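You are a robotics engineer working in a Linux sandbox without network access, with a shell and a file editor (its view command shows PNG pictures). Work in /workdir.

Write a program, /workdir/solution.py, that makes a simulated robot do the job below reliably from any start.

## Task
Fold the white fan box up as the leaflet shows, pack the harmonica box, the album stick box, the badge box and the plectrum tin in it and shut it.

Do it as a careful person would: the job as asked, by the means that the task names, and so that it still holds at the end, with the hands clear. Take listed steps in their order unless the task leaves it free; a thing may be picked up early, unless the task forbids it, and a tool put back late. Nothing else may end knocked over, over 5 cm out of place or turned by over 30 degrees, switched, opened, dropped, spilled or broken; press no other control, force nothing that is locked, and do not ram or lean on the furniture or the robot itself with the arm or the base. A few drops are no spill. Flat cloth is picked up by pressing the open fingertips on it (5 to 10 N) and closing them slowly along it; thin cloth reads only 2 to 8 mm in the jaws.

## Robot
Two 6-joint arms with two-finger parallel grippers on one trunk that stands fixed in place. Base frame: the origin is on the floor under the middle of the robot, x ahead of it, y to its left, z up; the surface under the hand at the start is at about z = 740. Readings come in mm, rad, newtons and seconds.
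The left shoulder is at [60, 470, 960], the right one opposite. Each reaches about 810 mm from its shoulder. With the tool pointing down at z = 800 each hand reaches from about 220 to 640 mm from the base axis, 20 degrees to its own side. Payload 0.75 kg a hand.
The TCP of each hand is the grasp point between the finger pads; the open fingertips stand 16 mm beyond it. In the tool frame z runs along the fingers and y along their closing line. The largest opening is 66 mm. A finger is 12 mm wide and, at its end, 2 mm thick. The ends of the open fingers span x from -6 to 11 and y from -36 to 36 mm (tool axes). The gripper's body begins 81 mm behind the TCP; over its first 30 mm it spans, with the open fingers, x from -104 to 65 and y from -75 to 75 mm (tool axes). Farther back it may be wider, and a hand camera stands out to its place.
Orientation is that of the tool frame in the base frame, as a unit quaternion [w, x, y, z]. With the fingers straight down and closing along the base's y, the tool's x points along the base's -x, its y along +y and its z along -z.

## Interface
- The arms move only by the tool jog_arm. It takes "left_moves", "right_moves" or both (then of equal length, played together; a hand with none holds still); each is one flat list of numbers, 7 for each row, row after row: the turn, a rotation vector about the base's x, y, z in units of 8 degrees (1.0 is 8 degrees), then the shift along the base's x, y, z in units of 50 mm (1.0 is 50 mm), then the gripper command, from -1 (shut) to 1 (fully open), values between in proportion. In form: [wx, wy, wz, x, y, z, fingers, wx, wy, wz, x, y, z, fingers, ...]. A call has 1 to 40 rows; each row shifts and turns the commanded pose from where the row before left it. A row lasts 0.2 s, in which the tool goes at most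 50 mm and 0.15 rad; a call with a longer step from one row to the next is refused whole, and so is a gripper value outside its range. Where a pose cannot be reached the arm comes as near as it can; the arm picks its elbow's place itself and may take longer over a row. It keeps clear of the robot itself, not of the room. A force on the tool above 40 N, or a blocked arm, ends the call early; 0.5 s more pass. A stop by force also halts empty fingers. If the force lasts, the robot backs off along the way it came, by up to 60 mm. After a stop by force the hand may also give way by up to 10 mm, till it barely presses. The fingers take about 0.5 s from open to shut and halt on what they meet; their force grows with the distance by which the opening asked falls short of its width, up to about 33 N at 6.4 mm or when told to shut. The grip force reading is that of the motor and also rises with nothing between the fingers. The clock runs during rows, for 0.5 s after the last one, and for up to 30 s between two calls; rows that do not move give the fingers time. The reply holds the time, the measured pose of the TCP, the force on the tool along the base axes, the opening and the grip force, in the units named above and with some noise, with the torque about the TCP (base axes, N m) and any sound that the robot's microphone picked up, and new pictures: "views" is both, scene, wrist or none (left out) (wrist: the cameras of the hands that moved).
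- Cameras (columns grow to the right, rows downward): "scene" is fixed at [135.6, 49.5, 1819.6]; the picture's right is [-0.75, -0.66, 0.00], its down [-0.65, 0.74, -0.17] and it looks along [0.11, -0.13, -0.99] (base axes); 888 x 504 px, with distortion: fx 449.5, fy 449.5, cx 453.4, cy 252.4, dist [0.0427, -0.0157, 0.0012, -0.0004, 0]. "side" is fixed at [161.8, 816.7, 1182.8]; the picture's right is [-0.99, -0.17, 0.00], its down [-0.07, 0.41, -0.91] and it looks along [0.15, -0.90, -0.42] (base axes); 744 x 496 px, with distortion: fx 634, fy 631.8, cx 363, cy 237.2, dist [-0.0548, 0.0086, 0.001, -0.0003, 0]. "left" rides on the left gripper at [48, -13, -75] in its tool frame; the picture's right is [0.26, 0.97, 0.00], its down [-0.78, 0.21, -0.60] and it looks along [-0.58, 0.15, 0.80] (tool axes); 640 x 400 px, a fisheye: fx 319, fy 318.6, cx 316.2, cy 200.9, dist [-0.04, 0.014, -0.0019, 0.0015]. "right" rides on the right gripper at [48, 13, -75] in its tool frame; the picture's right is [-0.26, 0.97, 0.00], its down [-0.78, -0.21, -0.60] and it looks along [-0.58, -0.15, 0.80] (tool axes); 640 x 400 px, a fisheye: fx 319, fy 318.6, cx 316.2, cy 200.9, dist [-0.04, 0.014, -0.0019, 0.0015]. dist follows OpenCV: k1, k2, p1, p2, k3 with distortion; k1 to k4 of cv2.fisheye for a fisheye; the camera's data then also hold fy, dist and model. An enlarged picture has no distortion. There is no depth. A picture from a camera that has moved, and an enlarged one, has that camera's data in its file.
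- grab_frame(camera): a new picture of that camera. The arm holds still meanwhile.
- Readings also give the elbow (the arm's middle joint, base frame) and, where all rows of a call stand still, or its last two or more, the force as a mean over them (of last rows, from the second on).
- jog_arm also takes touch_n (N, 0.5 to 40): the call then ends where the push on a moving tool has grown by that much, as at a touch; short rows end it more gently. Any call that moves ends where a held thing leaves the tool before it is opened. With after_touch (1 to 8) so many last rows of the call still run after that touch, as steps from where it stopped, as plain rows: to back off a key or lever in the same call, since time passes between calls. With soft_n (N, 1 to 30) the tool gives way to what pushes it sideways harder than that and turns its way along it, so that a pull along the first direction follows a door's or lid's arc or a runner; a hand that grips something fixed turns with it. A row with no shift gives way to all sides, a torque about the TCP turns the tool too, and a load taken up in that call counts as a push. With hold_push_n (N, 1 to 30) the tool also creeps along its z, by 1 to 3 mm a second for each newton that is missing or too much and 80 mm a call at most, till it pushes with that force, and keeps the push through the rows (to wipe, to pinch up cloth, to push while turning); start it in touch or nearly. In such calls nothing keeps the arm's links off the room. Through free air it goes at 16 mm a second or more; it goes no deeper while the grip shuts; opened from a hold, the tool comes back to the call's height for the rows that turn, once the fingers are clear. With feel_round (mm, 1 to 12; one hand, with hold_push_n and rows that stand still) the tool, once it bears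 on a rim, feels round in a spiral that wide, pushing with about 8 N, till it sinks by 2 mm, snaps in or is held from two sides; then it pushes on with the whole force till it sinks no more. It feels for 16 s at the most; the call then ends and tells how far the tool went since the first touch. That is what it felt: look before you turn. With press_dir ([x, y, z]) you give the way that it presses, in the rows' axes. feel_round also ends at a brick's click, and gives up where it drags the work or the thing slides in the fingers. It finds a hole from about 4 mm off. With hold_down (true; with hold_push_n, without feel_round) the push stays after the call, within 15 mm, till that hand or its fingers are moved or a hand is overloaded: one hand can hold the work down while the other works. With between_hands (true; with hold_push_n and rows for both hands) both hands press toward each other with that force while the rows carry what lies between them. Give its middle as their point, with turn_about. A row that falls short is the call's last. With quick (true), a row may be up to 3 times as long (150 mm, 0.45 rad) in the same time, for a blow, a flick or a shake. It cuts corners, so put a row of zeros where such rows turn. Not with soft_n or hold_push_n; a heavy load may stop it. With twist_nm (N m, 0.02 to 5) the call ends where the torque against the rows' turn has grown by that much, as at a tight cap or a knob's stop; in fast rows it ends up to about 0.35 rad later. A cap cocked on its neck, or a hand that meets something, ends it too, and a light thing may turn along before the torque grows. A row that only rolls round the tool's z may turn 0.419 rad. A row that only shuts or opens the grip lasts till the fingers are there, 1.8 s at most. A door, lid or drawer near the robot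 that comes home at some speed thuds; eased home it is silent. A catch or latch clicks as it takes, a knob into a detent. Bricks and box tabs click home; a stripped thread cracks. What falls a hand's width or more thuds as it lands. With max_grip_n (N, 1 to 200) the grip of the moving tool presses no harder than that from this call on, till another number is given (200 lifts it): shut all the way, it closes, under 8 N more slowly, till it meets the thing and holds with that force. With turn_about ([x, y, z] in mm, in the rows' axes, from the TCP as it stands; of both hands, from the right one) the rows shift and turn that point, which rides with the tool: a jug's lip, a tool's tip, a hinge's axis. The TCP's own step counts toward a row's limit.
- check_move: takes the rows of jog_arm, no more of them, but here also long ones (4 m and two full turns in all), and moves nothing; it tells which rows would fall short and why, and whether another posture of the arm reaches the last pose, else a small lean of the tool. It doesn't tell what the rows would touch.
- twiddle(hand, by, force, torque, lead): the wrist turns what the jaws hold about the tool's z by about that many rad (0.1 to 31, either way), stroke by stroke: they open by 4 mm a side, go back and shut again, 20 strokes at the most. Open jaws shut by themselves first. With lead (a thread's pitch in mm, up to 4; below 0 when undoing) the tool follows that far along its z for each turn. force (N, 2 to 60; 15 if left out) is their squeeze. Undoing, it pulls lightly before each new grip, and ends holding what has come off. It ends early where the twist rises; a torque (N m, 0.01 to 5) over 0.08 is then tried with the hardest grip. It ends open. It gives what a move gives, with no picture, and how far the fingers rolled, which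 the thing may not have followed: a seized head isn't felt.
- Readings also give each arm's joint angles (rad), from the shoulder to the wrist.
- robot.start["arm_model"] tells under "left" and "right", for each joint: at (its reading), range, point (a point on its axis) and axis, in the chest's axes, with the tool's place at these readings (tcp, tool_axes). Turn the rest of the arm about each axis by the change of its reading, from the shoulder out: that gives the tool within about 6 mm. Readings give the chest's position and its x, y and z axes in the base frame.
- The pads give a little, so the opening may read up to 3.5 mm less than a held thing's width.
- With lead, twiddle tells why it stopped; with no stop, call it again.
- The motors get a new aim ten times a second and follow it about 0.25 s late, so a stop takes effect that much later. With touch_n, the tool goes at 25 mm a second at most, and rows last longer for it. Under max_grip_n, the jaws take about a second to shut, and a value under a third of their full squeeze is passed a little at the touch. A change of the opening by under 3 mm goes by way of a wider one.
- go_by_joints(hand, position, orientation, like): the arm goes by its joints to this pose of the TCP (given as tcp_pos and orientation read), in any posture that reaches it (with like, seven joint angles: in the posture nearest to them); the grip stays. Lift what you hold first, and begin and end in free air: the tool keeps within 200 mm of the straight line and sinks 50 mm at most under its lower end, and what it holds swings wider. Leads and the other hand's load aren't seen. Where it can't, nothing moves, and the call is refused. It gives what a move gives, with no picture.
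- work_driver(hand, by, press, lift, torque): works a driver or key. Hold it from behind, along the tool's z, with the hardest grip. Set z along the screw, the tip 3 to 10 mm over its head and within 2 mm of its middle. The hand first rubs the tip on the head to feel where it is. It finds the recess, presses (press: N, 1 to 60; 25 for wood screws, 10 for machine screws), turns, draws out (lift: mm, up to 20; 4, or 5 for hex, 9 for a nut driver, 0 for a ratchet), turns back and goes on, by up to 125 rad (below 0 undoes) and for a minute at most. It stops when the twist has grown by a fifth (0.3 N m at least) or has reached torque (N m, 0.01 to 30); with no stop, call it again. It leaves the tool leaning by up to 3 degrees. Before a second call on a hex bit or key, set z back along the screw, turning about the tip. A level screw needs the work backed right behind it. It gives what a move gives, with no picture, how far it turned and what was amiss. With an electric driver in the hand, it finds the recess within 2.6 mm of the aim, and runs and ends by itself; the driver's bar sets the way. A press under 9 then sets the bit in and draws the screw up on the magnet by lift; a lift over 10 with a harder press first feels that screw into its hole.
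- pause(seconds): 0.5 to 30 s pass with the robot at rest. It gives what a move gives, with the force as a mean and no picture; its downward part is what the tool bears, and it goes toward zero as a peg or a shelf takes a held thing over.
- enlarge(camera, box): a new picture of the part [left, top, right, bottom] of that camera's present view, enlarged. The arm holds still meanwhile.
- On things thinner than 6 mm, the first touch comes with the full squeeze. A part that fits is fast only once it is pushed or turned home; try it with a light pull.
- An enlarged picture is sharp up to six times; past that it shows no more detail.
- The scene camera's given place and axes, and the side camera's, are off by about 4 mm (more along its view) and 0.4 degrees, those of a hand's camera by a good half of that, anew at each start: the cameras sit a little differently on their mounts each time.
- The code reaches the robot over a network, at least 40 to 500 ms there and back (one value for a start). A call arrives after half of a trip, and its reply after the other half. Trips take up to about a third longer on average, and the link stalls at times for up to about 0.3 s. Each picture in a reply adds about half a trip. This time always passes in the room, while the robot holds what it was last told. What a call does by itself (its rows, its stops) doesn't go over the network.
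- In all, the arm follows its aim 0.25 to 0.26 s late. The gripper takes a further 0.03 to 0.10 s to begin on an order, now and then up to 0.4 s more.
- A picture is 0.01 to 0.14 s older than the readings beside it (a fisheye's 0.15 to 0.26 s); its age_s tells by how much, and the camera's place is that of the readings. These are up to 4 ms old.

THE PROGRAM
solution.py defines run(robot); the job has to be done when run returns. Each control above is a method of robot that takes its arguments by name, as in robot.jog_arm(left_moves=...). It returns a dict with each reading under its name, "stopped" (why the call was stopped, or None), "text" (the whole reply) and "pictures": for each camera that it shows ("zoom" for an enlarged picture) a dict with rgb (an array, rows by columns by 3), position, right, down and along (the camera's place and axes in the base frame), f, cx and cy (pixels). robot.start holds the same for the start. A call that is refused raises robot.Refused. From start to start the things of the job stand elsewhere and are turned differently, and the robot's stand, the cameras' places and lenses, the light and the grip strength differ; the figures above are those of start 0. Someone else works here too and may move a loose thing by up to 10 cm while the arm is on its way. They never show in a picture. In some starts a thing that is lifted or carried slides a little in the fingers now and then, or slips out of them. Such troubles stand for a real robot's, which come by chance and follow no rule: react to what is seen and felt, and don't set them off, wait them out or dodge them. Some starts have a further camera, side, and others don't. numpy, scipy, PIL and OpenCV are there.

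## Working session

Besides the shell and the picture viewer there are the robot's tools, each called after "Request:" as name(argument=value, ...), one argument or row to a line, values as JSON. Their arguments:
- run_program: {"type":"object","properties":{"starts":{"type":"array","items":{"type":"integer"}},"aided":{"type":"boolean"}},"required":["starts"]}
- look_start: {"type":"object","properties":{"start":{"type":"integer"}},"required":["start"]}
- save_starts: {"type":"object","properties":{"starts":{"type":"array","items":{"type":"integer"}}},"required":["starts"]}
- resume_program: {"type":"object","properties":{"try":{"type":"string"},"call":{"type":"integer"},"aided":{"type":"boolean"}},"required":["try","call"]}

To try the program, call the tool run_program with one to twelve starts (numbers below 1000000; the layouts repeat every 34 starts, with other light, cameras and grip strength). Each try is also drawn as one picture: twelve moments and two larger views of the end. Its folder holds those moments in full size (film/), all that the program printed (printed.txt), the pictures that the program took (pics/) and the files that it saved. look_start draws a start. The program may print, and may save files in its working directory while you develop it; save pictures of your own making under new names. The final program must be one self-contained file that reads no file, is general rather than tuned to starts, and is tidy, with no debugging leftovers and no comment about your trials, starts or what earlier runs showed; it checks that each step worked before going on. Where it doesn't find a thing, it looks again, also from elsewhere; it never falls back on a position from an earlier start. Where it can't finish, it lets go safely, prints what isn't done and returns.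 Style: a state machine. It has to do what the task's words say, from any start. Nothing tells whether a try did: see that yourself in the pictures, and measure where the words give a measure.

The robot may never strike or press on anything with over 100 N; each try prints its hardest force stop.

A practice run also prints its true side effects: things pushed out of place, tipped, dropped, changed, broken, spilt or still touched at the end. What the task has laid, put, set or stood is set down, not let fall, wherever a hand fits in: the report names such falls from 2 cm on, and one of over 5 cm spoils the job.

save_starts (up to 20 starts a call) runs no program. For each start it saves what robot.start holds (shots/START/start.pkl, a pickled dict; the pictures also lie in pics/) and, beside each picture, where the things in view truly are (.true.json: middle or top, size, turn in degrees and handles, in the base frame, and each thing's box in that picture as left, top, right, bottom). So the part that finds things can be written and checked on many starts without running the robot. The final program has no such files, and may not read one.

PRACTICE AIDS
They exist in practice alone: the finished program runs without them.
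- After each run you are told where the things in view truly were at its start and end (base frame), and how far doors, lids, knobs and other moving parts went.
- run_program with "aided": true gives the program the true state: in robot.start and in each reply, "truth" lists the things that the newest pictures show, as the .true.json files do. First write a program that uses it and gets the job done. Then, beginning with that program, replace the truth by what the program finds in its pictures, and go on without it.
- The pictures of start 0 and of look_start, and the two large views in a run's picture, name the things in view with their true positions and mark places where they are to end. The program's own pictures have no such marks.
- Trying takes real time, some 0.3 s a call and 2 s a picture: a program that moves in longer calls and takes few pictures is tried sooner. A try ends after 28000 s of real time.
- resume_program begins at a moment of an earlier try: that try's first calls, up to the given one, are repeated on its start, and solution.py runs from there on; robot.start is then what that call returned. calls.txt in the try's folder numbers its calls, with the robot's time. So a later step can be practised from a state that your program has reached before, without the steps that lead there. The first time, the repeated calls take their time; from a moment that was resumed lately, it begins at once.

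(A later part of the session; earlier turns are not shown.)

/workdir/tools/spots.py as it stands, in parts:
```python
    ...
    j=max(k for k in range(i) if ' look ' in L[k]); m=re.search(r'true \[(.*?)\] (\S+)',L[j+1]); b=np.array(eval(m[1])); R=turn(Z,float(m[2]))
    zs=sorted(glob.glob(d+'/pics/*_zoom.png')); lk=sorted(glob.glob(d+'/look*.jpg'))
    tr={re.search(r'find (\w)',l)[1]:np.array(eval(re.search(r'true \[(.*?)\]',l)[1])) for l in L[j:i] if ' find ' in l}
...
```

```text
truly, parts that move: white fan box inner wall turns from 90 (shut) to 0 (open) degrees: -0 at the start, -0.4 to 108.6 on the way, 93.4 at the end; white fan box right front ear turns from 90 (shut) to 0 (open) degrees: -0 at the start, -0.1 to 139.2 on the way, 89.6 at the end; white fan box wall top turns from 90 (shut) to 0 (open) degrees: -0 at the start, -0 to 97.8 on the way, 85.8 at the end; white fan box lid turns from 90 (shut) to 0 (open) degrees: 0 at the start, -0.9 to 92.7 on the way, 92.7 at the end; white fan box front wall turns from 90 (shut) to 0 (open) degrees: -0 at the start, -0 to 100.9 on the way, 89.5 at the end; white fan box left lid wing turns from 90 (shut) to 0 (open) degrees: 0 at the start, 0 to 172 on the way, 89.9 at the end; white fan box lid flap turns from 90 (shut) to 0 (open) degrees: 0 at the start, 0 to 121.8 on the way, 87 at the end; white fan box back wall turns from 90 (shut) to 0 (open) degrees: -0 at the start, -0.2 to 90.6 on the way, 86.9 at the end
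The box is folded, packed and shut.

start 220: the program ran to its end; ended at 731 s after 377 calls; force stops 0; side effects: none; picture: runs/080_start220/film.png
truly, at the start (base frame, mm): white fan box middle [352.0, -26.0, 750.0], turned 0.0 degrees; harmonica box middle [426.0, 330.0, 760.0], turned -152.0 degrees; white fan box inside top [352.0, -24.0, 752.0], turned 0.0 degrees; album stick box middle [465.0, -314.0, 758.0], turned -162.0 degrees; badge box middle [217.0, -307.0, 758.0], turned 101.0 degrees; plectrum tin middle [314.0, 319.0, 758.0], turned 42.0 degrees; white fan box lid middle [351.0, 163.0, 750.0], turned to 0.0 degrees (shut 90.0, open 0.0); white fan box right lid wing middle [455.0, 166.0, 750.0], turned to 0.0 degrees (shut 90.0, open 0.0); white fan box back wall middle [352.0, 71.0, 750.0], turned to -0.0 degrees (shut 90.0, open 0.0); white fan box right back ear middle [466.0, 71.0, 750.0], turned to 0.0 degrees (shut 90.0, open 0.0); white fan box lid flap middle [351.0, 251.0, 750.0], turned to 0.0 degrees (shut 90.0, open 0.0); white fan box inner wall middle [352.0, -181.0, 750.0], turned to -0.0 degrees (shut 90.0, open 0.0); white fan box wall top middle [352.0, -152.0, 750.0], turned to -0.0 degrees (shut 90.0, open 0.0); packing project board middle [337.0, 33.0, 744.0], turned -90.0 degrees; white fan box left lid wing middle [248.0, 166.0, 750.0], turned to 0.0 degrees (shut 90.0, open 0.0); white fan box front wall middle [352.0, -123.0, 750.0], turned to -0.0 degrees (shut 90.0, open 0.0)
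truly, at the end (base frame, mm): white fan box middle [391.0, -72.0, 750.0], turned 1.0 degrees; harmonica box middle [393.0, -27.0, 763.0], turned 0.0 degrees; white fan box inside top [391.0, -70.0, 752.0], turned 1.0 degrees; album stick box middle [384.0, -88.0, 761.0], turned -90.0 degrees; badge box middle [334.0, -87.0, 761.0], turned 91.0 degrees; plectrum tin middle [442.0, -86.0, 761.0], turned -92.0 degrees; white fan box left front ear middle [332.0, -141.0, 776.0], turned to 89.6 degrees (shut 90.0, open 0.0); white fan box left side middle [302.0, -73.0, 776.0], turned to 89.3 degrees (shut 90.0, open 0.0); white fan box left lid wing middle [307.0, -69.0, 782.0], turned to 89.3 degrees (shut 90.0, open 0.0); white fan box wall top middle [392.0, -141.0, 802.0], turned to 87.3 degrees (shut 90.0, open 0.0); white fan box front wall middle [393.0, -144.0, 776.0], turned to 89.4 degrees (shut 90.0, open 0.0); white fan box lid flap middle [392.0, -132.0, 779.0], turned to 86.9 degrees (shut 90.0, open 0.0); white fan box inner wall middle [392.0, -137.0, 777.0], turned to 91.9 degrees (shut 90.0, open 0.0); white fan box left back ear middle [330.0, -5.0, 776.0], turned to 89.6 degrees (shut 90.0, open 0.0); white fan box lid middle [391.0, -65.0, 801.0], turned to 92.8 degrees (shut 90.0, open 0.0); packing project board middle [336.0, 33.0, 744.0], turned -90.0 degrees
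truly, parts that move: white fan box lid turns from 90 (shut) to 0 (open) degrees: 0 at the start, -1.1 to 92.8 on the way, 92.8 at the end; white fan box right lid wing turns from 90 (shut) to 0 (open) degrees: 0 at the start, 0 to 172 on the way, 93.4 at the end; white fan box back wall turns from 90 (shut) to 0 (open) degrees: -0 at the start, -0.2 to 90.6 on the way, 86.9 at the end; white fan box right back ear turns from 90 (shut) to 0 (open) degrees: 0 at the start, -0.2 to 172 on the way, 89.4 at the end; white fan box lid flap turns from 90 (shut) to 0 (open) degrees: 0 at the start, 0 to 123 on the way, 86.9 at the end; white fan box inner wall turns from 90 (shut) to 0 (open) degrees: -0 at the start, -0.5 to 108.6 on the way, 91.9 at the end; white fan box wall top turns from 90 (shut) to 0 (open) degrees: -0 at the start, -0 to 98.1 on the way, 87.3 at the end; white fan box left lid wing turns from 90 (shut) to 0 (open) degrees: 0 at the start, 0 to 172 on the way, 89.3 at the end
The box is folded, packed and shut.

start 222: the program ran to its end; ended at 733 s after 390 calls; force stops 0; side effects: none; picture: runs/080_start222/film.png
truly, at the start (base frame, mm): white fan box middle [412.0, -79.0, 750.0], turned 0.0 degrees; harmonica box middle [325.0, 335.0, 760.0], turned 66.0 degrees; white fan box inside top [412.0, -77.0, 752.0], turned 0.0 degrees; album stick box middle [416.0, -298.0, 758.0], turned -28.0 degrees; badge box middle [386.0, -401.0, 758.0], turned -60.0 degrees; plectrum tin middle [477.0, 368.0, 758.0], turned -82.0 degrees; white fan box left lid wing middle [308.0, 114.0, 750.0], turned to 0.0 degrees (shut 90.0, open 0.0); white fan box left back ear middle [298.0, 18.0, 750.0], turned to 0.0 degrees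 (shut 90.0, open 0.0); white fan box left front ear middle [297.0, -176.0, 750.0], turned to -0.0 degrees (shut 90.0, open 0.0); white fan box lid middle [412.0, 110.0, 750.0], turned to 0.0 degrees (shut 90.0, open 0.0); white fan box back wall middle [412.0, 18.0, 750.0], turned to -0.0 degrees (shut 90.0, open 0.0); white fan box left side middle [297.0, -79.0, 750.0], turned to 0.0 degrees (shut 90.0, open 0.0); white fan box front wall middle [412.0, -176.0, 750.0], turned to -0.0 degrees (shut 90.0, open 0.0); white fan box wall top middle [412.0, -205.0, 750.0], turned to -0.0 degrees (shut 90.0, open 0.0); packing project board middle [397.0, -20.0, 744.0], turned -90.0 degrees; white fan box inner wall middle [412.0, -233.0, 750.0], turned to -0.0 degrees (shut 90.0, open 0.0)
truly, at the end (base frame, mm): white fan box middle [400.0, -85.0, 750.0], turned 1.0 degrees; harmonica box middle [406.0, -35.0, 763.0], turned -178.0 degrees; white fan box inside top [400.0, -83.0, 752.0], turned 1.0 degrees; album stick box middle [394.0, -98.0, 761.0], turned 91.0 degrees; badge box middle [348.0, -99.0, 761.0], turned -89.0 degrees; plectrum tin middle [453.0, -101.0, 761.0], turned 161.0 degrees; white fan box left front ear middle [342.0, -154.0, 775.0], turned to 89.6 degrees (shut 90.0, open 0.0); white fan box left lid wing middle [315.0, -82.0, 784.0], turned to 89.7 degrees (shut 90.0, open 0.0); white fan box left side middle [311.0, -86.0, 776.0], turned to 91.4 degrees (shut 90.0, open 0.0); white fan box wall top middle [401.0, -153.0, 802.0], turned to 80.6 degrees (shut 90.0, open 0.0); white fan box lid flap middle [401.0, -145.0, 783.0], turned to 88.1 degrees (shut 90.0, open 0.0); white fan box front wall middle [401.0, -156.0, 776.0], turned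 to 89.5 degrees (shut 90.0, open 0.0); white fan box inner wall middle [401.0, -149.0, 777.0], turned to 98.5 degrees (shut 90.0, open 0.0); white fan box left back ear middle [339.0, -17.0, 775.0], turned to 89.9 degrees (shut 90.0, open 0.0); white fan box lid middle [400.0, -77.0, 803.0], turned to 91.4 degrees (shut 90.0, open 0.0); white fan box back wall middle [398.0, -12.0, 776.0], turned to 87.5 degrees (shut 90.0, open 0.0)
truly, parts that move: white fan box left lid wing turns from 90 (shut) to 0 (open) degrees: 0 at the start, 0 to 172 on the way, 89.7 at the end; white fan box left back ear turns from 90 (shut) to 0 (open) degrees: 0 at the start, -1.4 to 172 on the way, 89.9 at the end; white fan box left front ear turns from 90 (shut) to 0 (open) degrees: -0 at the start, -1.4 to 135.6 on the way, 89.6 at the end; white fan box lid turns from 90 (shut) to 0 (open) degrees: 0 at the start, -0.9 to 91.4 on the way, 91.4 at the end; white fan box back wall turns from 90 (shut) to 0 (open) degrees: -0 at the start, -0.3 to 90.6 on the way, 87.5 at the end; white fan box left side turns from 90 (shut) to 0 (open) degrees: 0 at the start, 0 to 91.5 on the way, 91.4 at the end; white fan box front wall turns from 90 (shut) to 0 (open) degrees: -0 at the start, -0 to 99.5 on the way, 89.5 at the end; white fan box wall top turns from 90 (shut) to 0 (open) degrees: -0 at the start, -0 to 97.9 on the way, 80.6 at the end
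pack: the harmonica box does not come down where it should
The box is folded, packed and shut.

start 224: the program ran to its end; ended at 738 s after 357 calls; force stops 0; side effects: none; picture: runs/080_start224/film.png
truly, at the start (base frame, mm): white fan box middle [409.0, -128.0, 750.0], turned 0.0 degrees; harmonica box middle [420.0, 317.0, 760.0], turned 115.0 degrees; white fan box inside top [409.0, -126.0, 752.0], turned 0.0 degrees; album stick box middle [260.0, -356.0, 758.0], turned 163.0 degrees; badge box middle [376.0, -472.0, 758.0], turned 48.0 degrees; plectrum tin middle [505.0, 286.0, 758.0], turned 57.0 degrees; white fan box left lid wing middle [304.0, 64.0, 750.0], turned to 0.0 degrees (shut 90.0, open 0.0); white fan box lid middle [408.0, 61.0, 750.0], turned to 0.0 degrees (shut 90.0, open 0.0); white fan box lid flap middle [407.0, 149.0, 750.0], turned to 0.0 degrees (shut 90.0, open 0.0); white fan box left back ear middle [294.0, -32.0, 750.0], turned to 0.0 degrees (shut 90.0, open 0.0); white fan box back wall middle [408.0, -31.0, 750.0], turned to -0.0 degrees (shut 90.0, open 0.0); packing project board middle [394.0, -70.0, 744.0], turned -90.0 degrees; white fan box left front ear middle [295.0, -226.0, 750.0], turned to -0.0 degrees (shut 90.0, open 0.0); white fan box right lid wing middle [512.0, 65.0, 750.0], turned to 0.0 degrees (shut 90.0, open 0.0); white fan box wall top middle [409.0, -254.0, 750.0], turned to 0.0 degrees (shut 90.0, open 0.0); white fan box front wall middle [409.0, -225.0, 750.0], turned to -0.0 degrees (shut 90.0, open 0.0)
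truly, at the end (base frame, mm): white fan box middle [402.0, -102.0, 750.0], turned 0.0 degrees; harmonica box middle [407.0, -58.0, 763.0], turned 180.0 degrees; white fan box inside top [402.0, -100.0, 752.0], turned 0.0 degrees; album stick box middle [396.0, -115.0, 761.0], turned -91.0 degrees; badge box middle [349.0, -114.0, 761.0], turned 89.0 degrees; plectrum tin middle [453.0, -123.0, 761.0], turned -89.0 degrees; white fan box left side middle [313.0, -101.0, 776.0], turned to 89.2 degrees (shut 90.0, open 0.0); white fan box left lid wing middle [317.0, -97.0, 783.0], turned to 89.3 degrees (shut 90.0, open 0.0); white fan box left front ear middle [341.0, -170.0, 776.0], turned to 89.6 degrees (shut 90.0, open 0.0); white fan box wall top middle [402.0, -170.0, 802.0], turned to 85.4 degrees (shut 90.0, open 0.0); white fan box lid flap middle [402.0, -162.0, 781.0], turned to 87.5 degrees (shut 90.0, open 0.0); white fan box front wall middle [401.0, -173.0, 776.0], turned to 89.5 degrees (shut 90.0, open 0.0); white fan box left back ear middle [342.0, -33.0, 776.0], turned to 89.6 degrees (shut 90.0, open 0.0); white fan box inner wall middle [402.0, -166.0, 777.0], turned to 93.8 degrees (shut 90.0, open 0.0); white fan box lid middle [402.0, -94.0, 802.0], turned to 92.2 degrees (shut 90.0, open 0.0); packing project board middle [393.0, -69.0, 744.0], turned -90.0 degrees
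truly, parts that move: white fan box left lid wing turns from 90 (shut) to 0 (open) degrees: 0 at the start, 0 to 172 on the way, 89.3 at the end; white fan box lid turns from 90 (shut) to 0 (open) degrees: 0 at the start, -1.1 to 92.2 on the way, 92.2 at the end; white fan box lid flap turns from 90 (shut) to 0 (open) degrees: 0 at the start, 0 to 122.1 on the way, 87.5 at the end; white fan box left back ear turns from 90 (shut) to 0 (open) degrees: 0 at the start, -1 to 172 on the way, 89.6 at the end; white fan box back wall turns from 90 (shut) to 0 (open) degrees: -0 at the start, -0.2 to 90.6 on the way, 86.9 at the end; white fan box left front ear turns from 90 (shut) to 0 (open) degrees: -0 at the start, -1 to 136.5 on the way, 89.6 at the end; white fan box right lid wing turns from 90 (shut) to 0 (open) degrees: 0 at the start, 0 to 172 on the way, 93.4 at the end; white fan box wall top turns from 90 (shut) to 0 (open) degrees: 0 at the start, 0 to 98.4 on the way, 85.4 at the end
The box is folded, packed and shut.

start 226: the program ran to its end; ended at 624 s after 339 calls; force stops 0; side effects: none; picture: runs/080_start226/film.png
truly, at the start (base frame, mm): white fan box middle [402.0, -114.0, 750.0], turned 0.0 degrees; harmonica box middle [552.0, 266.0, 760.0], turned 145.0 degrees; white fan box inside top [402.0, -112.0, 752.0], turned 0.0 degrees; album stick box middle [401.0, -459.0, 757.0], turned 98.0 degrees; badge box middle [332.0, -411.0, 758.0], turned 34.0 degrees; plectrum tin middle [392.0, 359.0, 755.0], turned 112.0 degrees; white fan box inner wall middle [401.0, -268.0, 750.0], turned to 0.0 degrees (shut 90.0, open 0.0); white fan box wall top middle [401.0, -240.0, 750.0], turned to 0.0 degrees (shut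 90.0, open 0.0); white fan box front wall middle [401.0, -211.0, 750.0], turned to -0.0 degrees (shut 90.0, open 0.0); white fan box left lid wing middle [300.0, 79.0, 750.0], turned to 0.0 degrees (shut 90.0, open 0.0); white fan box left back ear middle [288.0, -16.0, 750.0], turned to 0.0 degrees (shut 90.0, open 0.0); white fan box right front ear middle [515.0, -212.0, 750.0], turned to -0.0 degrees (shut 90.0, open 0.0); white fan box left front ear middle [286.0, -210.0, 750.0], turned to -0.0 degrees (shut 90.0, open 0.0); white fan box lid middle [403.0, 75.0, 750.0], turned to 0.0 degrees (shut 90.0, open 0.0); white fan box back wall middle [403.0, -17.0, 750.0], turned to -0.0 degrees (shut 90.0, open 0.0); packing project board middle [387.0, -55.0, 744.0], turned -90.0 degrees
truly, at the end (base frame, mm): white fan box middle [395.0, -100.0, 750.0], turned 0.0 degrees; harmonica box middle [398.0, -54.0, 763.0], turned 180.0 degrees; white fan box inside top [395.0, -98.0, 752.0], turned 0.0 degrees; album stick box middle [385.0, -114.0, 761.0], turned -91.0 degrees; badge box middle [342.0, -111.0, 761.0], turned 0.0 degrees; plectrum tin middle [448.0, -119.0, 761.0], turned -20.0 degrees; white fan box left side middle [305.0, -100.0, 776.0], turned to 89.2 degrees (shut 90.0, open 0.0); white fan box left front ear middle [334.0, -168.0, 776.0], turned to 89.6 degrees (shut 90.0, open 0.0); white fan box left lid wing middle [310.0, -96.0, 783.0], turned to 89.5 degrees (shut 90.0, open 0.0); white fan box wall top middle [395.0, -168.0, 802.0], turned to 87.4 degrees (shut 90.0, open 0.0); white fan box lid flap middle [395.0, -160.0, 782.0], turned to 87.6 degrees (shut 90.0, open 0.0); white fan box front wall middle [395.0, -172.0, 776.0],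 turned to 89.4 degrees (shut 90.0, open 0.0); white fan box inner wall middle [395.0, -165.0, 777.0], turned to 91.8 degrees (shut 90.0, open 0.0); white fan box left back ear middle [334.0, -31.0, 776.0], turned to 89.5 degrees (shut 90.0, open 0.0); white fan box lid middle [395.0, -93.0, 802.0], turned to 92.0 degrees (shut 90.0, open 0.0); packing project board middle [386.0, -55.0, 744.0], turned -90.0 degrees
truly, parts that move: white fan box inner wall turns from 90 (shut) to 0 (open) degrees: 0 at the start, 0 to 109.3 on the way, 91.8 at the end; white fan box wall top turns from 90 (shut) to 0 (open) degrees: 0 at the start, 0 to 97.9 on the way, 87.4 at the end; white fan box front wall turns from 90 (shut) to 0 (open) degrees: -0 at the start, -0 to 99.7 on the way, 89.4 at the end; white fan box left lid wing turns from 90 (shut) to 0 (open) degrees: 0 at the start, 0 to 172 on the way, 89.5 at the end; white fan box left back ear turns from 90 (shut) to 0 (open) degrees: 0 at the start, -1.1 to 172 on the way, 89.5 at the end; white fan box right front ear turns from 90 (shut) to 0 (open) degrees: -0 at the start, -0 to 135.4 on the way, 89.6 at the end; white fan box left front ear turns from 90 (shut) to 0 (open) degrees: -0 at the start, -1.1 to 135 on the way, 89.6 at the end; white fan box lid turns from 90 (shut) to 0 (open) degrees: 0 at the start, -1 to 92 on the way, 92 at the end
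The box is folded, packed and shut.

start 228: the program ran to its end; ended at 662 s after 362 calls; force stops 0; side effects: none; picture: runs/080_start228/film.png
truly, at the start (base frame, mm): white fan box middle [412.0, -129.0, 750.0], turned 0.0 degrees; harmonica box middle [454.0, 288.0, 760.0], turned 114.0 degrees; white fan box inside top [412.0, -127.0, 752.0], turned 0.0 degrees; album stick box middle [354.0, -366.0, 758.0], turned 72.0 degrees; badge box middle [468.0, -482.0, 755.0], turned 101.0 degrees; plectrum tin middle [364.0, 259.0, 758.0], turned 163.0 degrees; white fan box inner wall middle [412.0, -283.0, 750.0], turned to 0.0 degrees (shut 90.0, open 0.0); white fan box wall top middle [412.0, -255.0, 750.0], turned to -0.0 degrees (shut 90.0, open 0.0); white fan box front wall middle [412.0, -226.0, 750.0], turned to -0.0 degrees (shut 90.0, open 0.0); white patch plug middle [529.0, -511.0, 747.0], turned 109.0 degrees; white fan box right front ear middle [527.0, -226.0, 750.0], turned to -0.0 degrees (shut 90.0, open 0.0); white fan box left lid wing middle [308.0, 64.0, 750.0], turned to 0.0 degrees (shut 90.0, open 0.0); white fan box left front ear middle [297.0, -226.0, 750.0], turned to -0.0 degrees (shut 90.0, open 0.0); white patch plug middle [529.0, -559.0, 747.0], turned -109.0 degrees; white fan box left back ear middle [298.0, -32.0, 750.0], turned to 0.0 degrees (shut 90.0, open 0.0); white fan box lid middle [412.0, 61.0, 750.0], turned to 0.0 degrees (shut 90.0, open 0.0)
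truly, at the end (base frame, mm): white fan box middle [405.0, -97.0, 750.0], turned 0.0 degrees; harmonica box middle [410.0, -52.0, 763.0], turned -180.0 degrees; white fan box inside top [405.0, -95.0, 752.0], turned 0.0 degrees; album stick box middle [397.0, -111.0, 761.0], turned 90.0 degrees; badge box middle [349.0, -108.0, 761.0], turned 88.0 degrees; plectrum tin middle [457.0, -117.0, 761.0], turned 65.0 degrees; white fan box left side middle [316.0, -97.0, 776.0], turned to 89.3 degrees (shut 90.0, open 0.0); white fan box left lid wing middle [320.0, -93.0, 782.0], turned to 89.6 degrees (shut 90.0, open 0.0); white fan box left front ear middle [345.0, -165.0, 776.0], turned to 89.6 degrees (shut 90.0, open 0.0); white fan box wall top middle [405.0, -165.0, 802.0], turned to 86.0 degrees (shut 90.0, open 0.0); white fan box lid flap middle [405.0, -157.0, 780.0], turned to 87.2 degrees (shut 90.0, open 0.0); white fan box front wall middle [405.0, -169.0, 776.0], turned to 89.5 degrees (shut 90.0, open 0.0); white fan box left back ear middle [344.0, -29.0, 776.0], turned to 89.6 degrees (shut 90.0, open 0.0); white fan box inner wall middle [405.0, -162.0, 777.0], turned to 93.2 degrees (shut 90.0, open 0.0); white fan box lid middle [405.0, -90.0, 801.0], turned to 92.5 degrees (shut 90.0, open 0.0); packing project board middle [396.0, -70.0, 744.0], turned -90.0 degrees
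truly, parts that move: white fan box inner wall turns from 90 (shut) to 0 (open) degrees: 0 at the start, -0.3 to 108.6 on the way, 93.2 at the end; white fan box wall top turns from 90 (shut) to 0 (open) degrees: -0 at the start, -0 to 97.8 on the way, 86 at the end; white fan box front wall turns from 90 (shut) to 0 (open) degrees: -0 at the start, -0 to 99.6 on the way, 89.5 at the end; white fan box right front ear turns from 90 (shut) to 0 (open) degrees: -0 at the start, -0.5 to 136.9 on the way, 89.6 at the end; white fan box left lid wing turns from 90 (shut) to 0 (open) degrees: 0 at the start, 0 to 172 on the way, 89.6 at the end; white fan box left front ear turns from 90 (shut) to 0 (open) degrees: -0 at the start, -0.9 to 136.9 on the way, 89.6 at the end; white fan box left back ear turns from 90 (shut) to 0 (open) degrees: 0 at the start, -0.9 to 172 on the way, 89.6 at the end; white fan box lid turns from 90 (shut) to 0 (open) degrees: 0 at the start, -1.2 to 92.5 on the way, 92.5 at the end
The box is folded, packed and shut.

start 229: the program ran to its end; ended at 691 s after 380 calls; force stops 0; side effects: none; picture: runs/080_start229/film.png
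truly, at the start (base frame, mm): white fan box middle [462.0, -29.0, 750.0], turned 0.0 degrees; harmonica box middle [415.0, 435.0, 759.0], turned 15.0 degrees; white fan box inside top [462.0, -27.0, 752.0], turned 0.0 degrees; album stick box middle [569.0, -282.0, 758.0], turned 175.0 degrees; badge box middle [438.0, -307.0, 758.0], turned -65.0 degrees; plectrum tin middle [337.0, 299.0, 758.0], turned -14.0 degrees; white fan box left front ear middle [347.0, -126.0, 750.0], turned to -0.0 degrees (shut 90.0, open 0.0); white fan box left side middle [347.0, -29.0, 750.0], turned to 0.0 degrees (shut 90.0, open 0.0); white fan box front wall middle [462.0, -126.0, 750.0], turned to -0.0 degrees (shut 90.0, open 0.0); white fan box wall top middle [462.0, -155.0, 750.0], turned to -0.0 degrees (shut 90.0, open 0.0); white fan box inner wall middle [462.0, -183.0, 750.0], turned to 0.0 degrees (shut 90.0, open 0.0); white fan box left back ear middle [348.0, 68.0, 750.0], turned to 0.0 degrees (shut 90.0, open 0.0); white fan box left lid wing middle [358.0, 164.0, 750.0], turned to 0.0 degrees (shut 90.0, open 0.0); packing project board middle [447.0, 30.0, 744.0], turned -90.0 degrees; white fan box back wall middle [462.0, 69.0, 750.0], turned to -0.0 degrees (shut 90.0, open 0.0); white fan box lid middle [462.0, 161.0, 750.0], turned to 0.0 degrees (shut 90.0, open 0.0)
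truly, at the end (base frame, mm): white fan box middle [403.0, -83.0, 750.0], turned 0.0 degrees; harmonica box middle [409.0, -33.0, 763.0], turned 1.0 degrees; white fan box inside top [403.0, -81.0, 752.0], turned 0.0 degrees; album stick box middle [395.0, -96.0, 761.0], turned -90.0 degrees; badge box middle [350.0, -96.0, 761.0], turned -89.0 degrees; plectrum tin middle [455.0, -101.0, 761.0], turned -152.0 degrees; white fan box left front ear middle [344.0, -151.0, 776.0], turned to 89.6 degrees (shut 90.0, open 0.0); white fan box left side middle [314.0, -83.0, 776.0], turned to 89.2 degrees (shut 90.0, open 0.0); white fan box left lid wing middle [319.0, -79.0, 782.0], turned to 89.3 degrees (shut 90.0, open 0.0); white fan box wall top middle [404.0, -151.0, 802.0], turned to 86.3 degrees (shut 90.0, open 0.0); white fan box front wall middle [404.0, -154.0, 776.0], turned to 89.4 degrees (shut 90.0, open 0.0); white fan box lid flap middle [404.0, -143.0, 781.0], turned to 87.3 degrees (shut 90.0, open 0.0); white fan box inner wall middle [404.0, -147.0, 777.0], turned to 92.8 degrees (shut 90.0, open 0.0); white fan box left back ear middle [342.0, -15.0, 776.0], turned to 89.6 degrees (shut 90.0, open 0.0); white fan box lid middle [403.0, -75.0, 802.0], turned to 92.4 degrees (shut 90.0, open 0.0); white fan box back wall middle [403.0, -10.0, 776.0], turned to 87.5 degrees (shut 90.0, open 0.0)
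truly, parts that move: white fan box left front ear turns from 90 (shut) to 0 (open) degrees: -0 at the start, -1.1 to 137.7 on the way, 89.6 at the end; white fan box left side turns from 90 (shut) to 0 (open) degrees: 0 at the start, 0 to 90.1 on the way, 89.2 at the end; white fan box front wall turns from 90 (shut) to 0 (open) degrees: -0 at the start, -0 to 99.6 on the way, 89.4 at the end; white fan box wall top turns from 90 (shut) to 0 (open) degrees: -0 at the start, -0 to 97.6 on the way, 86.3 at the end; white fan box inner wall turns from 90 (shut) to 0 (open) degrees: 0 at the start, -0.7 to 108.7 on the way, 92.8 at the end; white fan box left back ear turns from 90 (shut) to 0 (open) degrees: 0 at the start, -1.1 to 172 on the way, 89.6 at the end; white fan box left lid wing turns from 90 (shut) to 0 (open) degrees: 0 at the start, 0 to 172 on the way, 89.3 at the end; white fan box back wall turns from 90 (shut) to 0 (open) degrees: -0 at the start, -0.2 to 90.5 on the way, 87.5 at the end
The box is folded, packed and shut.

start 230: the program ran to its end; ended at 733 s after 376 calls; force stops 0; side effects: none; picture: runs/080_start230/film.png
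truly, at the start (base frame, mm): white fan box middle [462.0, -79.0, 750.0], turned 0.0 degrees; harmonica box middle [565.0, 291.0, 760.0], turned 94.0 degrees; white fan box inside top [462.0, -77.0, 752.0], turned 0.0 degrees; album stick box middle [546.0, -330.0, 758.0], turned -28.0 degrees; badge box middle [571.0, -401.0, 758.0], turned 6.0 degrees; plectrum tin middle [446.0, 361.0, 758.0], turned -163.0 degrees; white fan box left front ear middle [347.0, -176.0, 750.0], turned to -0.0 degrees (shut 90.0, open 0.0); white fan box front wall middle [462.0, -176.0, 750.0], turned to -0.0 degrees (shut 90.0, open 0.0); white fan box wall top middle [462.0, -205.0, 750.0], turned to -0.0 degrees (shut 90.0, open 0.0); white fan box inner wall middle [462.0, -233.0, 750.0], turned to -0.0 degrees (shut 90.0, open 0.0); white fan box left side middle [347.0, -79.0, 750.0], turned to 0.0 degrees (shut 90.0, open 0.0); white fan box left lid wing middle [358.0, 114.0, 750.0], turned to 0.0 degrees (shut 90.0, open 0.0); white fan box left back ear middle [348.0, 18.0, 750.0], turned to 0.0 degrees (shut 90.0, open 0.0); white fan box lid middle [462.0, 110.0, 750.0], turned to 0.0 degrees (shut 90.0, open 0.0); white fan box lid flap middle [462.0, 198.0, 750.0], turned to 0.0 degrees (shut 90.0, open 0.0); packing project board middle [447.0, -20.0, 744.0], turned -90.0 degrees
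truly, at the end (base frame, mm): white fan box middle [405.0, -81.0, 750.0], turned -1.0 degrees; harmonica box middle [410.0, -36.0, 763.0], turned -1.0 degrees; white fan box inside top [405.0, -79.0, 752.0], turned -1.0 degrees; album stick box middle [397.0, -94.0, 761.0], turned 89.0 degrees; badge box middle [349.0, -90.0, 761.0], turned 0.0 degrees; plectrum tin middle [456.0, -98.0, 761.0], turned 70.0 degrees; white fan box left front ear middle [344.0, -149.0, 776.0], turned to 89.6 degrees (shut 90.0, open 0.0); white fan box left side middle [316.0, -80.0, 776.0], turned to 89.1 degrees (shut 90.0, open 0.0); white fan box left lid wing middle [321.0, -76.0, 784.0], turned to 89.6 degrees (shut 90.0, open 0.0); white fan box wall top middle [405.0, -150.0, 802.0], turned to 83.5 degrees (shut 90.0, open 0.0); white fan box lid flap middle [405.0, -141.0, 783.0], turned to 88.2 degrees (shut 90.0, open 0.0); white fan box front wall middle [405.0, -153.0, 776.0], turned to 89.5 degrees (shut 90.0, open 0.0); white fan box inner wall middle [405.0, -146.0, 777.0], turned to 95.7 degrees (shut 90.0, open 0.0); white fan box left back ear middle [345.0, -12.0, 776.0], turned to 89.6 degrees (shut 90.0, open 0.0); white fan box lid middle [405.0, -74.0, 803.0], turned to 91.4 degrees (shut 90.0, open 0.0); white fan box right front ear middle [465.0, -150.0, 776.0], turned to 89.6 degrees (shut 90.0, open 0.0)
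truly, parts that move: white fan box left front ear turns from 90 (shut) to 0 (open) degrees: -0 at the start, -1 to 138.3 on the way, 89.6 at the end; white fan box front wall turns from 90 (shut) to 0 (open) degrees: -0 at the start, -0 to 101.4 on the way, 89.5 at the end; white fan box wall top turns from 90 (shut) to 0 (open) degrees: -0 at the start, -0 to 98.1 on the way, 83.5 at the end; white fan box inner wall turns from 90 (shut) to 0 (open) degrees: -0 at the start, -0.7 to 108 on the way, 95.7 at the end; white fan box left side turns from 90 (shut) to 0 (open) degrees: 0 at the start, 0 to 90 on the way, 89.1 at the end; white fan box left lid wing turns from 90 (shut) to 0 (open) degrees: 0 at the start, 0 to 172 on the way, 89.6 at the end; white fan box left back ear turns from 90 (shut) to 0 (open) degrees: 0 at the start, -1 to 172 on the way, 89.6 at the end; white fan box lid turns from 90 (shut) to 0 (open) degrees: 0 at the start, -1.3 to 91.4 on the way, 91.4 at the end
roll: the inner wall does not go down past the ears
The box is folded, packed and shut.

start 231: the program ran to its end; ended at 751 s after 364 calls; force stops 0; side effects: none; picture: runs/080_start231/film.png
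truly, at the start (base frame, mm): white fan box middle [412.0, -29.0, 750.0], turned 0.0 degrees; harmonica box middle [519.0, 307.0, 760.0], turned 169.0 degrees; white fan box inside top [412.0, -27.0, 752.0], turned 0.0 degrees; album stick box middle [256.0, -239.0, 758.0], turned 57.0 degrees; badge box middle [338.0, -363.0, 758.0], turned -144.0 degrees; plectrum tin middle [379.0, 416.0, 758.0], turned 9.0 degrees; white fan box left lid wing middle [308.0, 164.0, 750.0], turned to 0.0 degrees (shut 90.0, open 0.0); white fan box left back ear middle [298.0, 68.0, 750.0], turned to 0.0 degrees (shut 90.0, open 0.0); white fan box lid middle [412.0, 160.0, 750.0], turned to 0.0 degrees (shut 90.0, open 0.0); white fan box lid flap middle [412.0, 248.0, 750.0], turned to 0.0 degrees (shut 90.0, open 0.0); white fan box back wall middle [412.0, 68.0, 750.0], turned to -0.0 degrees (shut 90.0, open 0.0); white fan box left front ear middle [297.0, -126.0, 750.0], turned to -0.0 degrees (shut 90.0, open 0.0); white fan box left side middle [297.0, -29.0, 750.0], turned to 0.0 degrees (shut 90.0, open 0.0); packing project board middle [397.0, 30.0, 744.0], turned -90.0 degrees; white fan box front wall middle [412.0, -126.0, 750.0], turned to -0.0 degrees (shut 90.0, open 0.0); white fan box wall top middle [412.0, -155.0, 750.0], turned to -0.0 degrees (shut 90.0, open 0.0)
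truly, at the end (base frame, mm): white fan box middle [408.0, -80.0, 750.0], turned 1.0 degrees; harmonica box middle [412.0, -34.0, 763.0], turned -179.0 degrees; white fan box inside top [408.0, -79.0, 752.0], turned 1.0 degrees; album stick box middle [401.0, -93.0, 761.0], turned 90.0 degrees; badge box middle [356.0, -94.0, 761.0], turned -179.0 degrees; plectrum tin middle [458.0, -98.0, 761.0], turned 92.0 degrees; white fan box left front ear middle [349.0, -150.0, 776.0], turned to 89.6 degrees (shut 90.0, open 0.0); white fan box left side middle [319.0, -82.0, 776.0], turned to 89.1 degrees (shut 90.0, open 0.0); white fan box left lid wing middle [323.0, -78.0, 783.0], turned to 89.2 degrees (shut 90.0, open 0.0); white fan box wall top middle [409.0, -149.0, 802.0], turned to 85.5 degrees (shut 90.0, open 0.0); white fan box lid flap middle [409.0, -141.0, 783.0], turned to 88.0 degrees (shut 90.0, open 0.0); white fan box front wall middle [410.0, -152.0, 776.0], turned to 89.5 degrees (shut 90.0, open 0.0); white fan box inner wall middle [409.0, -145.0, 777.0], turned to 93.7 degrees (shut 90.0, open 0.0); white fan box left back ear middle [346.0, -13.0, 776.0], turned to 89.5 degrees (shut 90.0, open 0.0); white fan box lid middle [408.0, -73.0, 803.0], turned to 91.6 degrees (shut 90.0, open 0.0); packing project board middle [396.0, 30.0, 744.0], turned -90.0 degrees
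truly, parts that move: white fan box left lid wing turns from 90 (shut) to 0 (open) degrees: 0 at the start, 0 to 172 on the way, 89.2 at the end; white fan box left back ear turns from 90 (shut) to 0 (open) degrees: 0 at the start, -1.3 to 172 on the way, 89.5 at the end; white fan box lid turns from 90 (shut) to 0 (open) degrees: 0 at the start, -1.3 to 91.6 on the way, 91.6 at the end; white fan box lid flap turns from 90 (shut) to 0 (open) degrees: 0 at the start, 0 to 122.5 on the way, 88 at the end; white fan box back wall turns from 90 (shut) to 0 (open) degrees: -0 at the start, -0.2 to 90.6 on the way, 87 at the end; white fan box left front ear turns from 90 (shut) to 0 (open) degrees: -0 at the start, -1.3 to 137.4 on the way, 89.6 at the end; white fan box left side turns from 90 (shut) to 0 (open) degrees: 0 at the start, 0 to 90.4 on the way, 89.1 at the end; white fan box front wall turns from 90 (shut) to 0 (open) degrees: -0 at the start, -0 to 100.9 on the way, 89.5 at the end
The box is folded, packed and shut.

start 232: the program ran to its end; ended at 724 s after 386 calls; force stops 0; side effects: none; picture: runs/080_start232/film.png
truly, at the start (base frame, mm): white fan box middle [408.0, -24.0, 750.0], turned 0.0 degrees; harmonica box middle [401.0, 333.0, 760.0], turned 58.0 degrees; white fan box inside top [408.0, -23.0, 752.0], turned 0.0 degrees; album stick box middle [417.0, -374.0, 755.0], turned 179.0 degrees; badge box middle [482.0, -309.0, 758.0], turned 76.0 degrees; plectrum tin middle [246.0, 251.0, 758.0], turned -91.0 degrees; white fan box inner wall middle [408.0, -179.0, 750.0], turned to 0.0 degrees (shut 90.0, open 0.0); white fan box wall top middle [408.0, -150.0, 750.0], turned to -0.0 degrees (shut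 90.0, open 0.0); white fan box front wall middle [408.0, -122.0, 750.0], turned to -0.0 degrees (shut 90.0, open 0.0); white fan box left front ear middle [293.0, -122.0, 750.0], turned to -0.0 degrees (shut 90.0, open 0.0); white fan box right front ear middle [522.0, -122.0, 750.0], turned to -0.0 degrees (shut 90.0, open 0.0); white fan box left side middle [293.0, -24.0, 750.0], turned to 0.0 degrees (shut 90.0, open 0.0); white fan box left back ear middle [293.0, 73.0, 750.0], turned to 0.0 degrees (shut 90.0, open 0.0); white fan box left lid wing middle [304.0, 168.0, 750.0], turned to 0.0 degrees (shut 90.0, open 0.0); white fan box right side middle [523.0, -24.0, 750.0], turned to 0.0 degrees (shut 90.0, open 0.0); packing project board middle [393.0, 34.0, 744.0], turned -90.0 degrees
truly, at the end (base frame, mm): white fan box middle [401.0, -81.0, 750.0], turned 1.0 degrees; harmonica box middle [407.0, -31.0, 763.0], turned 1.0 degrees; white fan box inside top [401.0, -79.0, 752.0], turned 1.0 degrees; album stick box middle [394.0, -94.0, 761.0], turned -90.0 degrees; badge box middle [346.0, -90.0, 761.0], turned 90.0 degrees; plectrum tin middle [442.0, -89.0, 761.0], turned -26.0 degrees; white fan box left front ear middle [342.0, -150.0, 776.0], turned to 89.6 degrees (shut 90.0, open 0.0); white fan box left side middle [312.0, -82.0, 776.0], turned to 89.3 degrees (shut 90.0, open 0.0); white fan box left lid wing middle [317.0, -78.0, 782.0], turned to 89.6 degrees (shut 90.0, open 0.0); white fan box wall top middle [402.0, -150.0, 802.0], turned to 81.6 degrees (shut 90.0, open 0.0); white fan box front wall middle [402.0, -153.0, 776.0], turned to 89.5 degrees (shut 90.0, open 0.0); white fan box lid flap middle [402.0, -141.0, 780.0],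 turned to 87.2 degrees (shut 90.0, open 0.0); white fan box inner wall middle [402.0, -146.0, 777.0], turned to 97.5 degrees (shut 90.0, open 0.0); white fan box left back ear middle [340.0, -13.0, 776.0], turned to 89.7 degrees (shut 90.0, open 0.0); white fan box lid middle [401.0, -74.0, 801.0], turned to 92.5 degrees (shut 90.0, open 0.0); packing project board middle [392.0, 34.0, 744.0], turned -90.0 degrees
truly, parts that move: white fan box inner wall turns from 90 (shut) to 0 (open) degrees: 0 at the start, -0.4 to 108.5 on the way, 97.5 at the end; white fan box wall top turns from 90 (shut) to 0 (open) degrees: -0 at the start, -0 to 97.8 on the way, 81.6 at the end; white fan box front wall turns from 90 (shut) to 0 (open) degrees: -0 at the start, -0 to 99.2 on the way, 89.5 at the end; white fan box left front ear turns from 90 (shut) to 0 (open) degrees: -0 at the start, -0.7 to 135.3 on the way, 89.6 at the end; white fan box right front ear turns from 90 (shut) to 0 (open) degrees: -0 at the start, -0 to 135.6 on the way, 89.6 at the end; white fan box left side turns from 90 (shut) to 0 (open) degrees: 0 at the start, 0 to 90.4 on the way, 89.3 at the end; white fan box left back ear turns from 90 (shut) to 0 (open) degrees: 0 at the start, -0.7 to 172 on the way, 89.7 at the end; white fan box left lid wing turns from 90 (shut) to 0 (open) degrees: 0 at the start, 0 to 172 on the way, 89.6 at the end
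pack: the badge box is not squarely between the fingers
The box is folded, packed and shut.
```

```bash
cd /workdir; cp solution.py dev/final080.py; ls runs/080_start222/film; python3 - <<'EOF'
import glob,cv2,numpy as np
ims=[]
for d in sorted(glob.glob('/workdir/runs/080_start*')):
    z=sorted(glob.glob(d+'/pics/*_zoom.png'))[-1]; im=cv2.imread(z); h,w=im.shape[:2]; s=min(480/w,300/h); im=cv2.resize(im,None,fx=s,fy=s); c=np.zeros((300,480,3),np.uint8); c[:im.shape[0],:im.shape[1]]=im
    cv2.putText(c,d[-3:],(5,20),0,.7,(0,255,255),2); ims.append(c)
cv2.imwrite('/tmp/s1.png',np.vstack([np.hstack(ims[i:i+4]) for i in range(0,12,4)]))
EOF
```

```text
00_0s.png
01_34s.png
02_61s.png
03_71s.png
04_116s.png
05_171s.png
06_221s.png
07_317s.png
08_442s.png
09_575s.png
10_639s.png
11_733s.png
```

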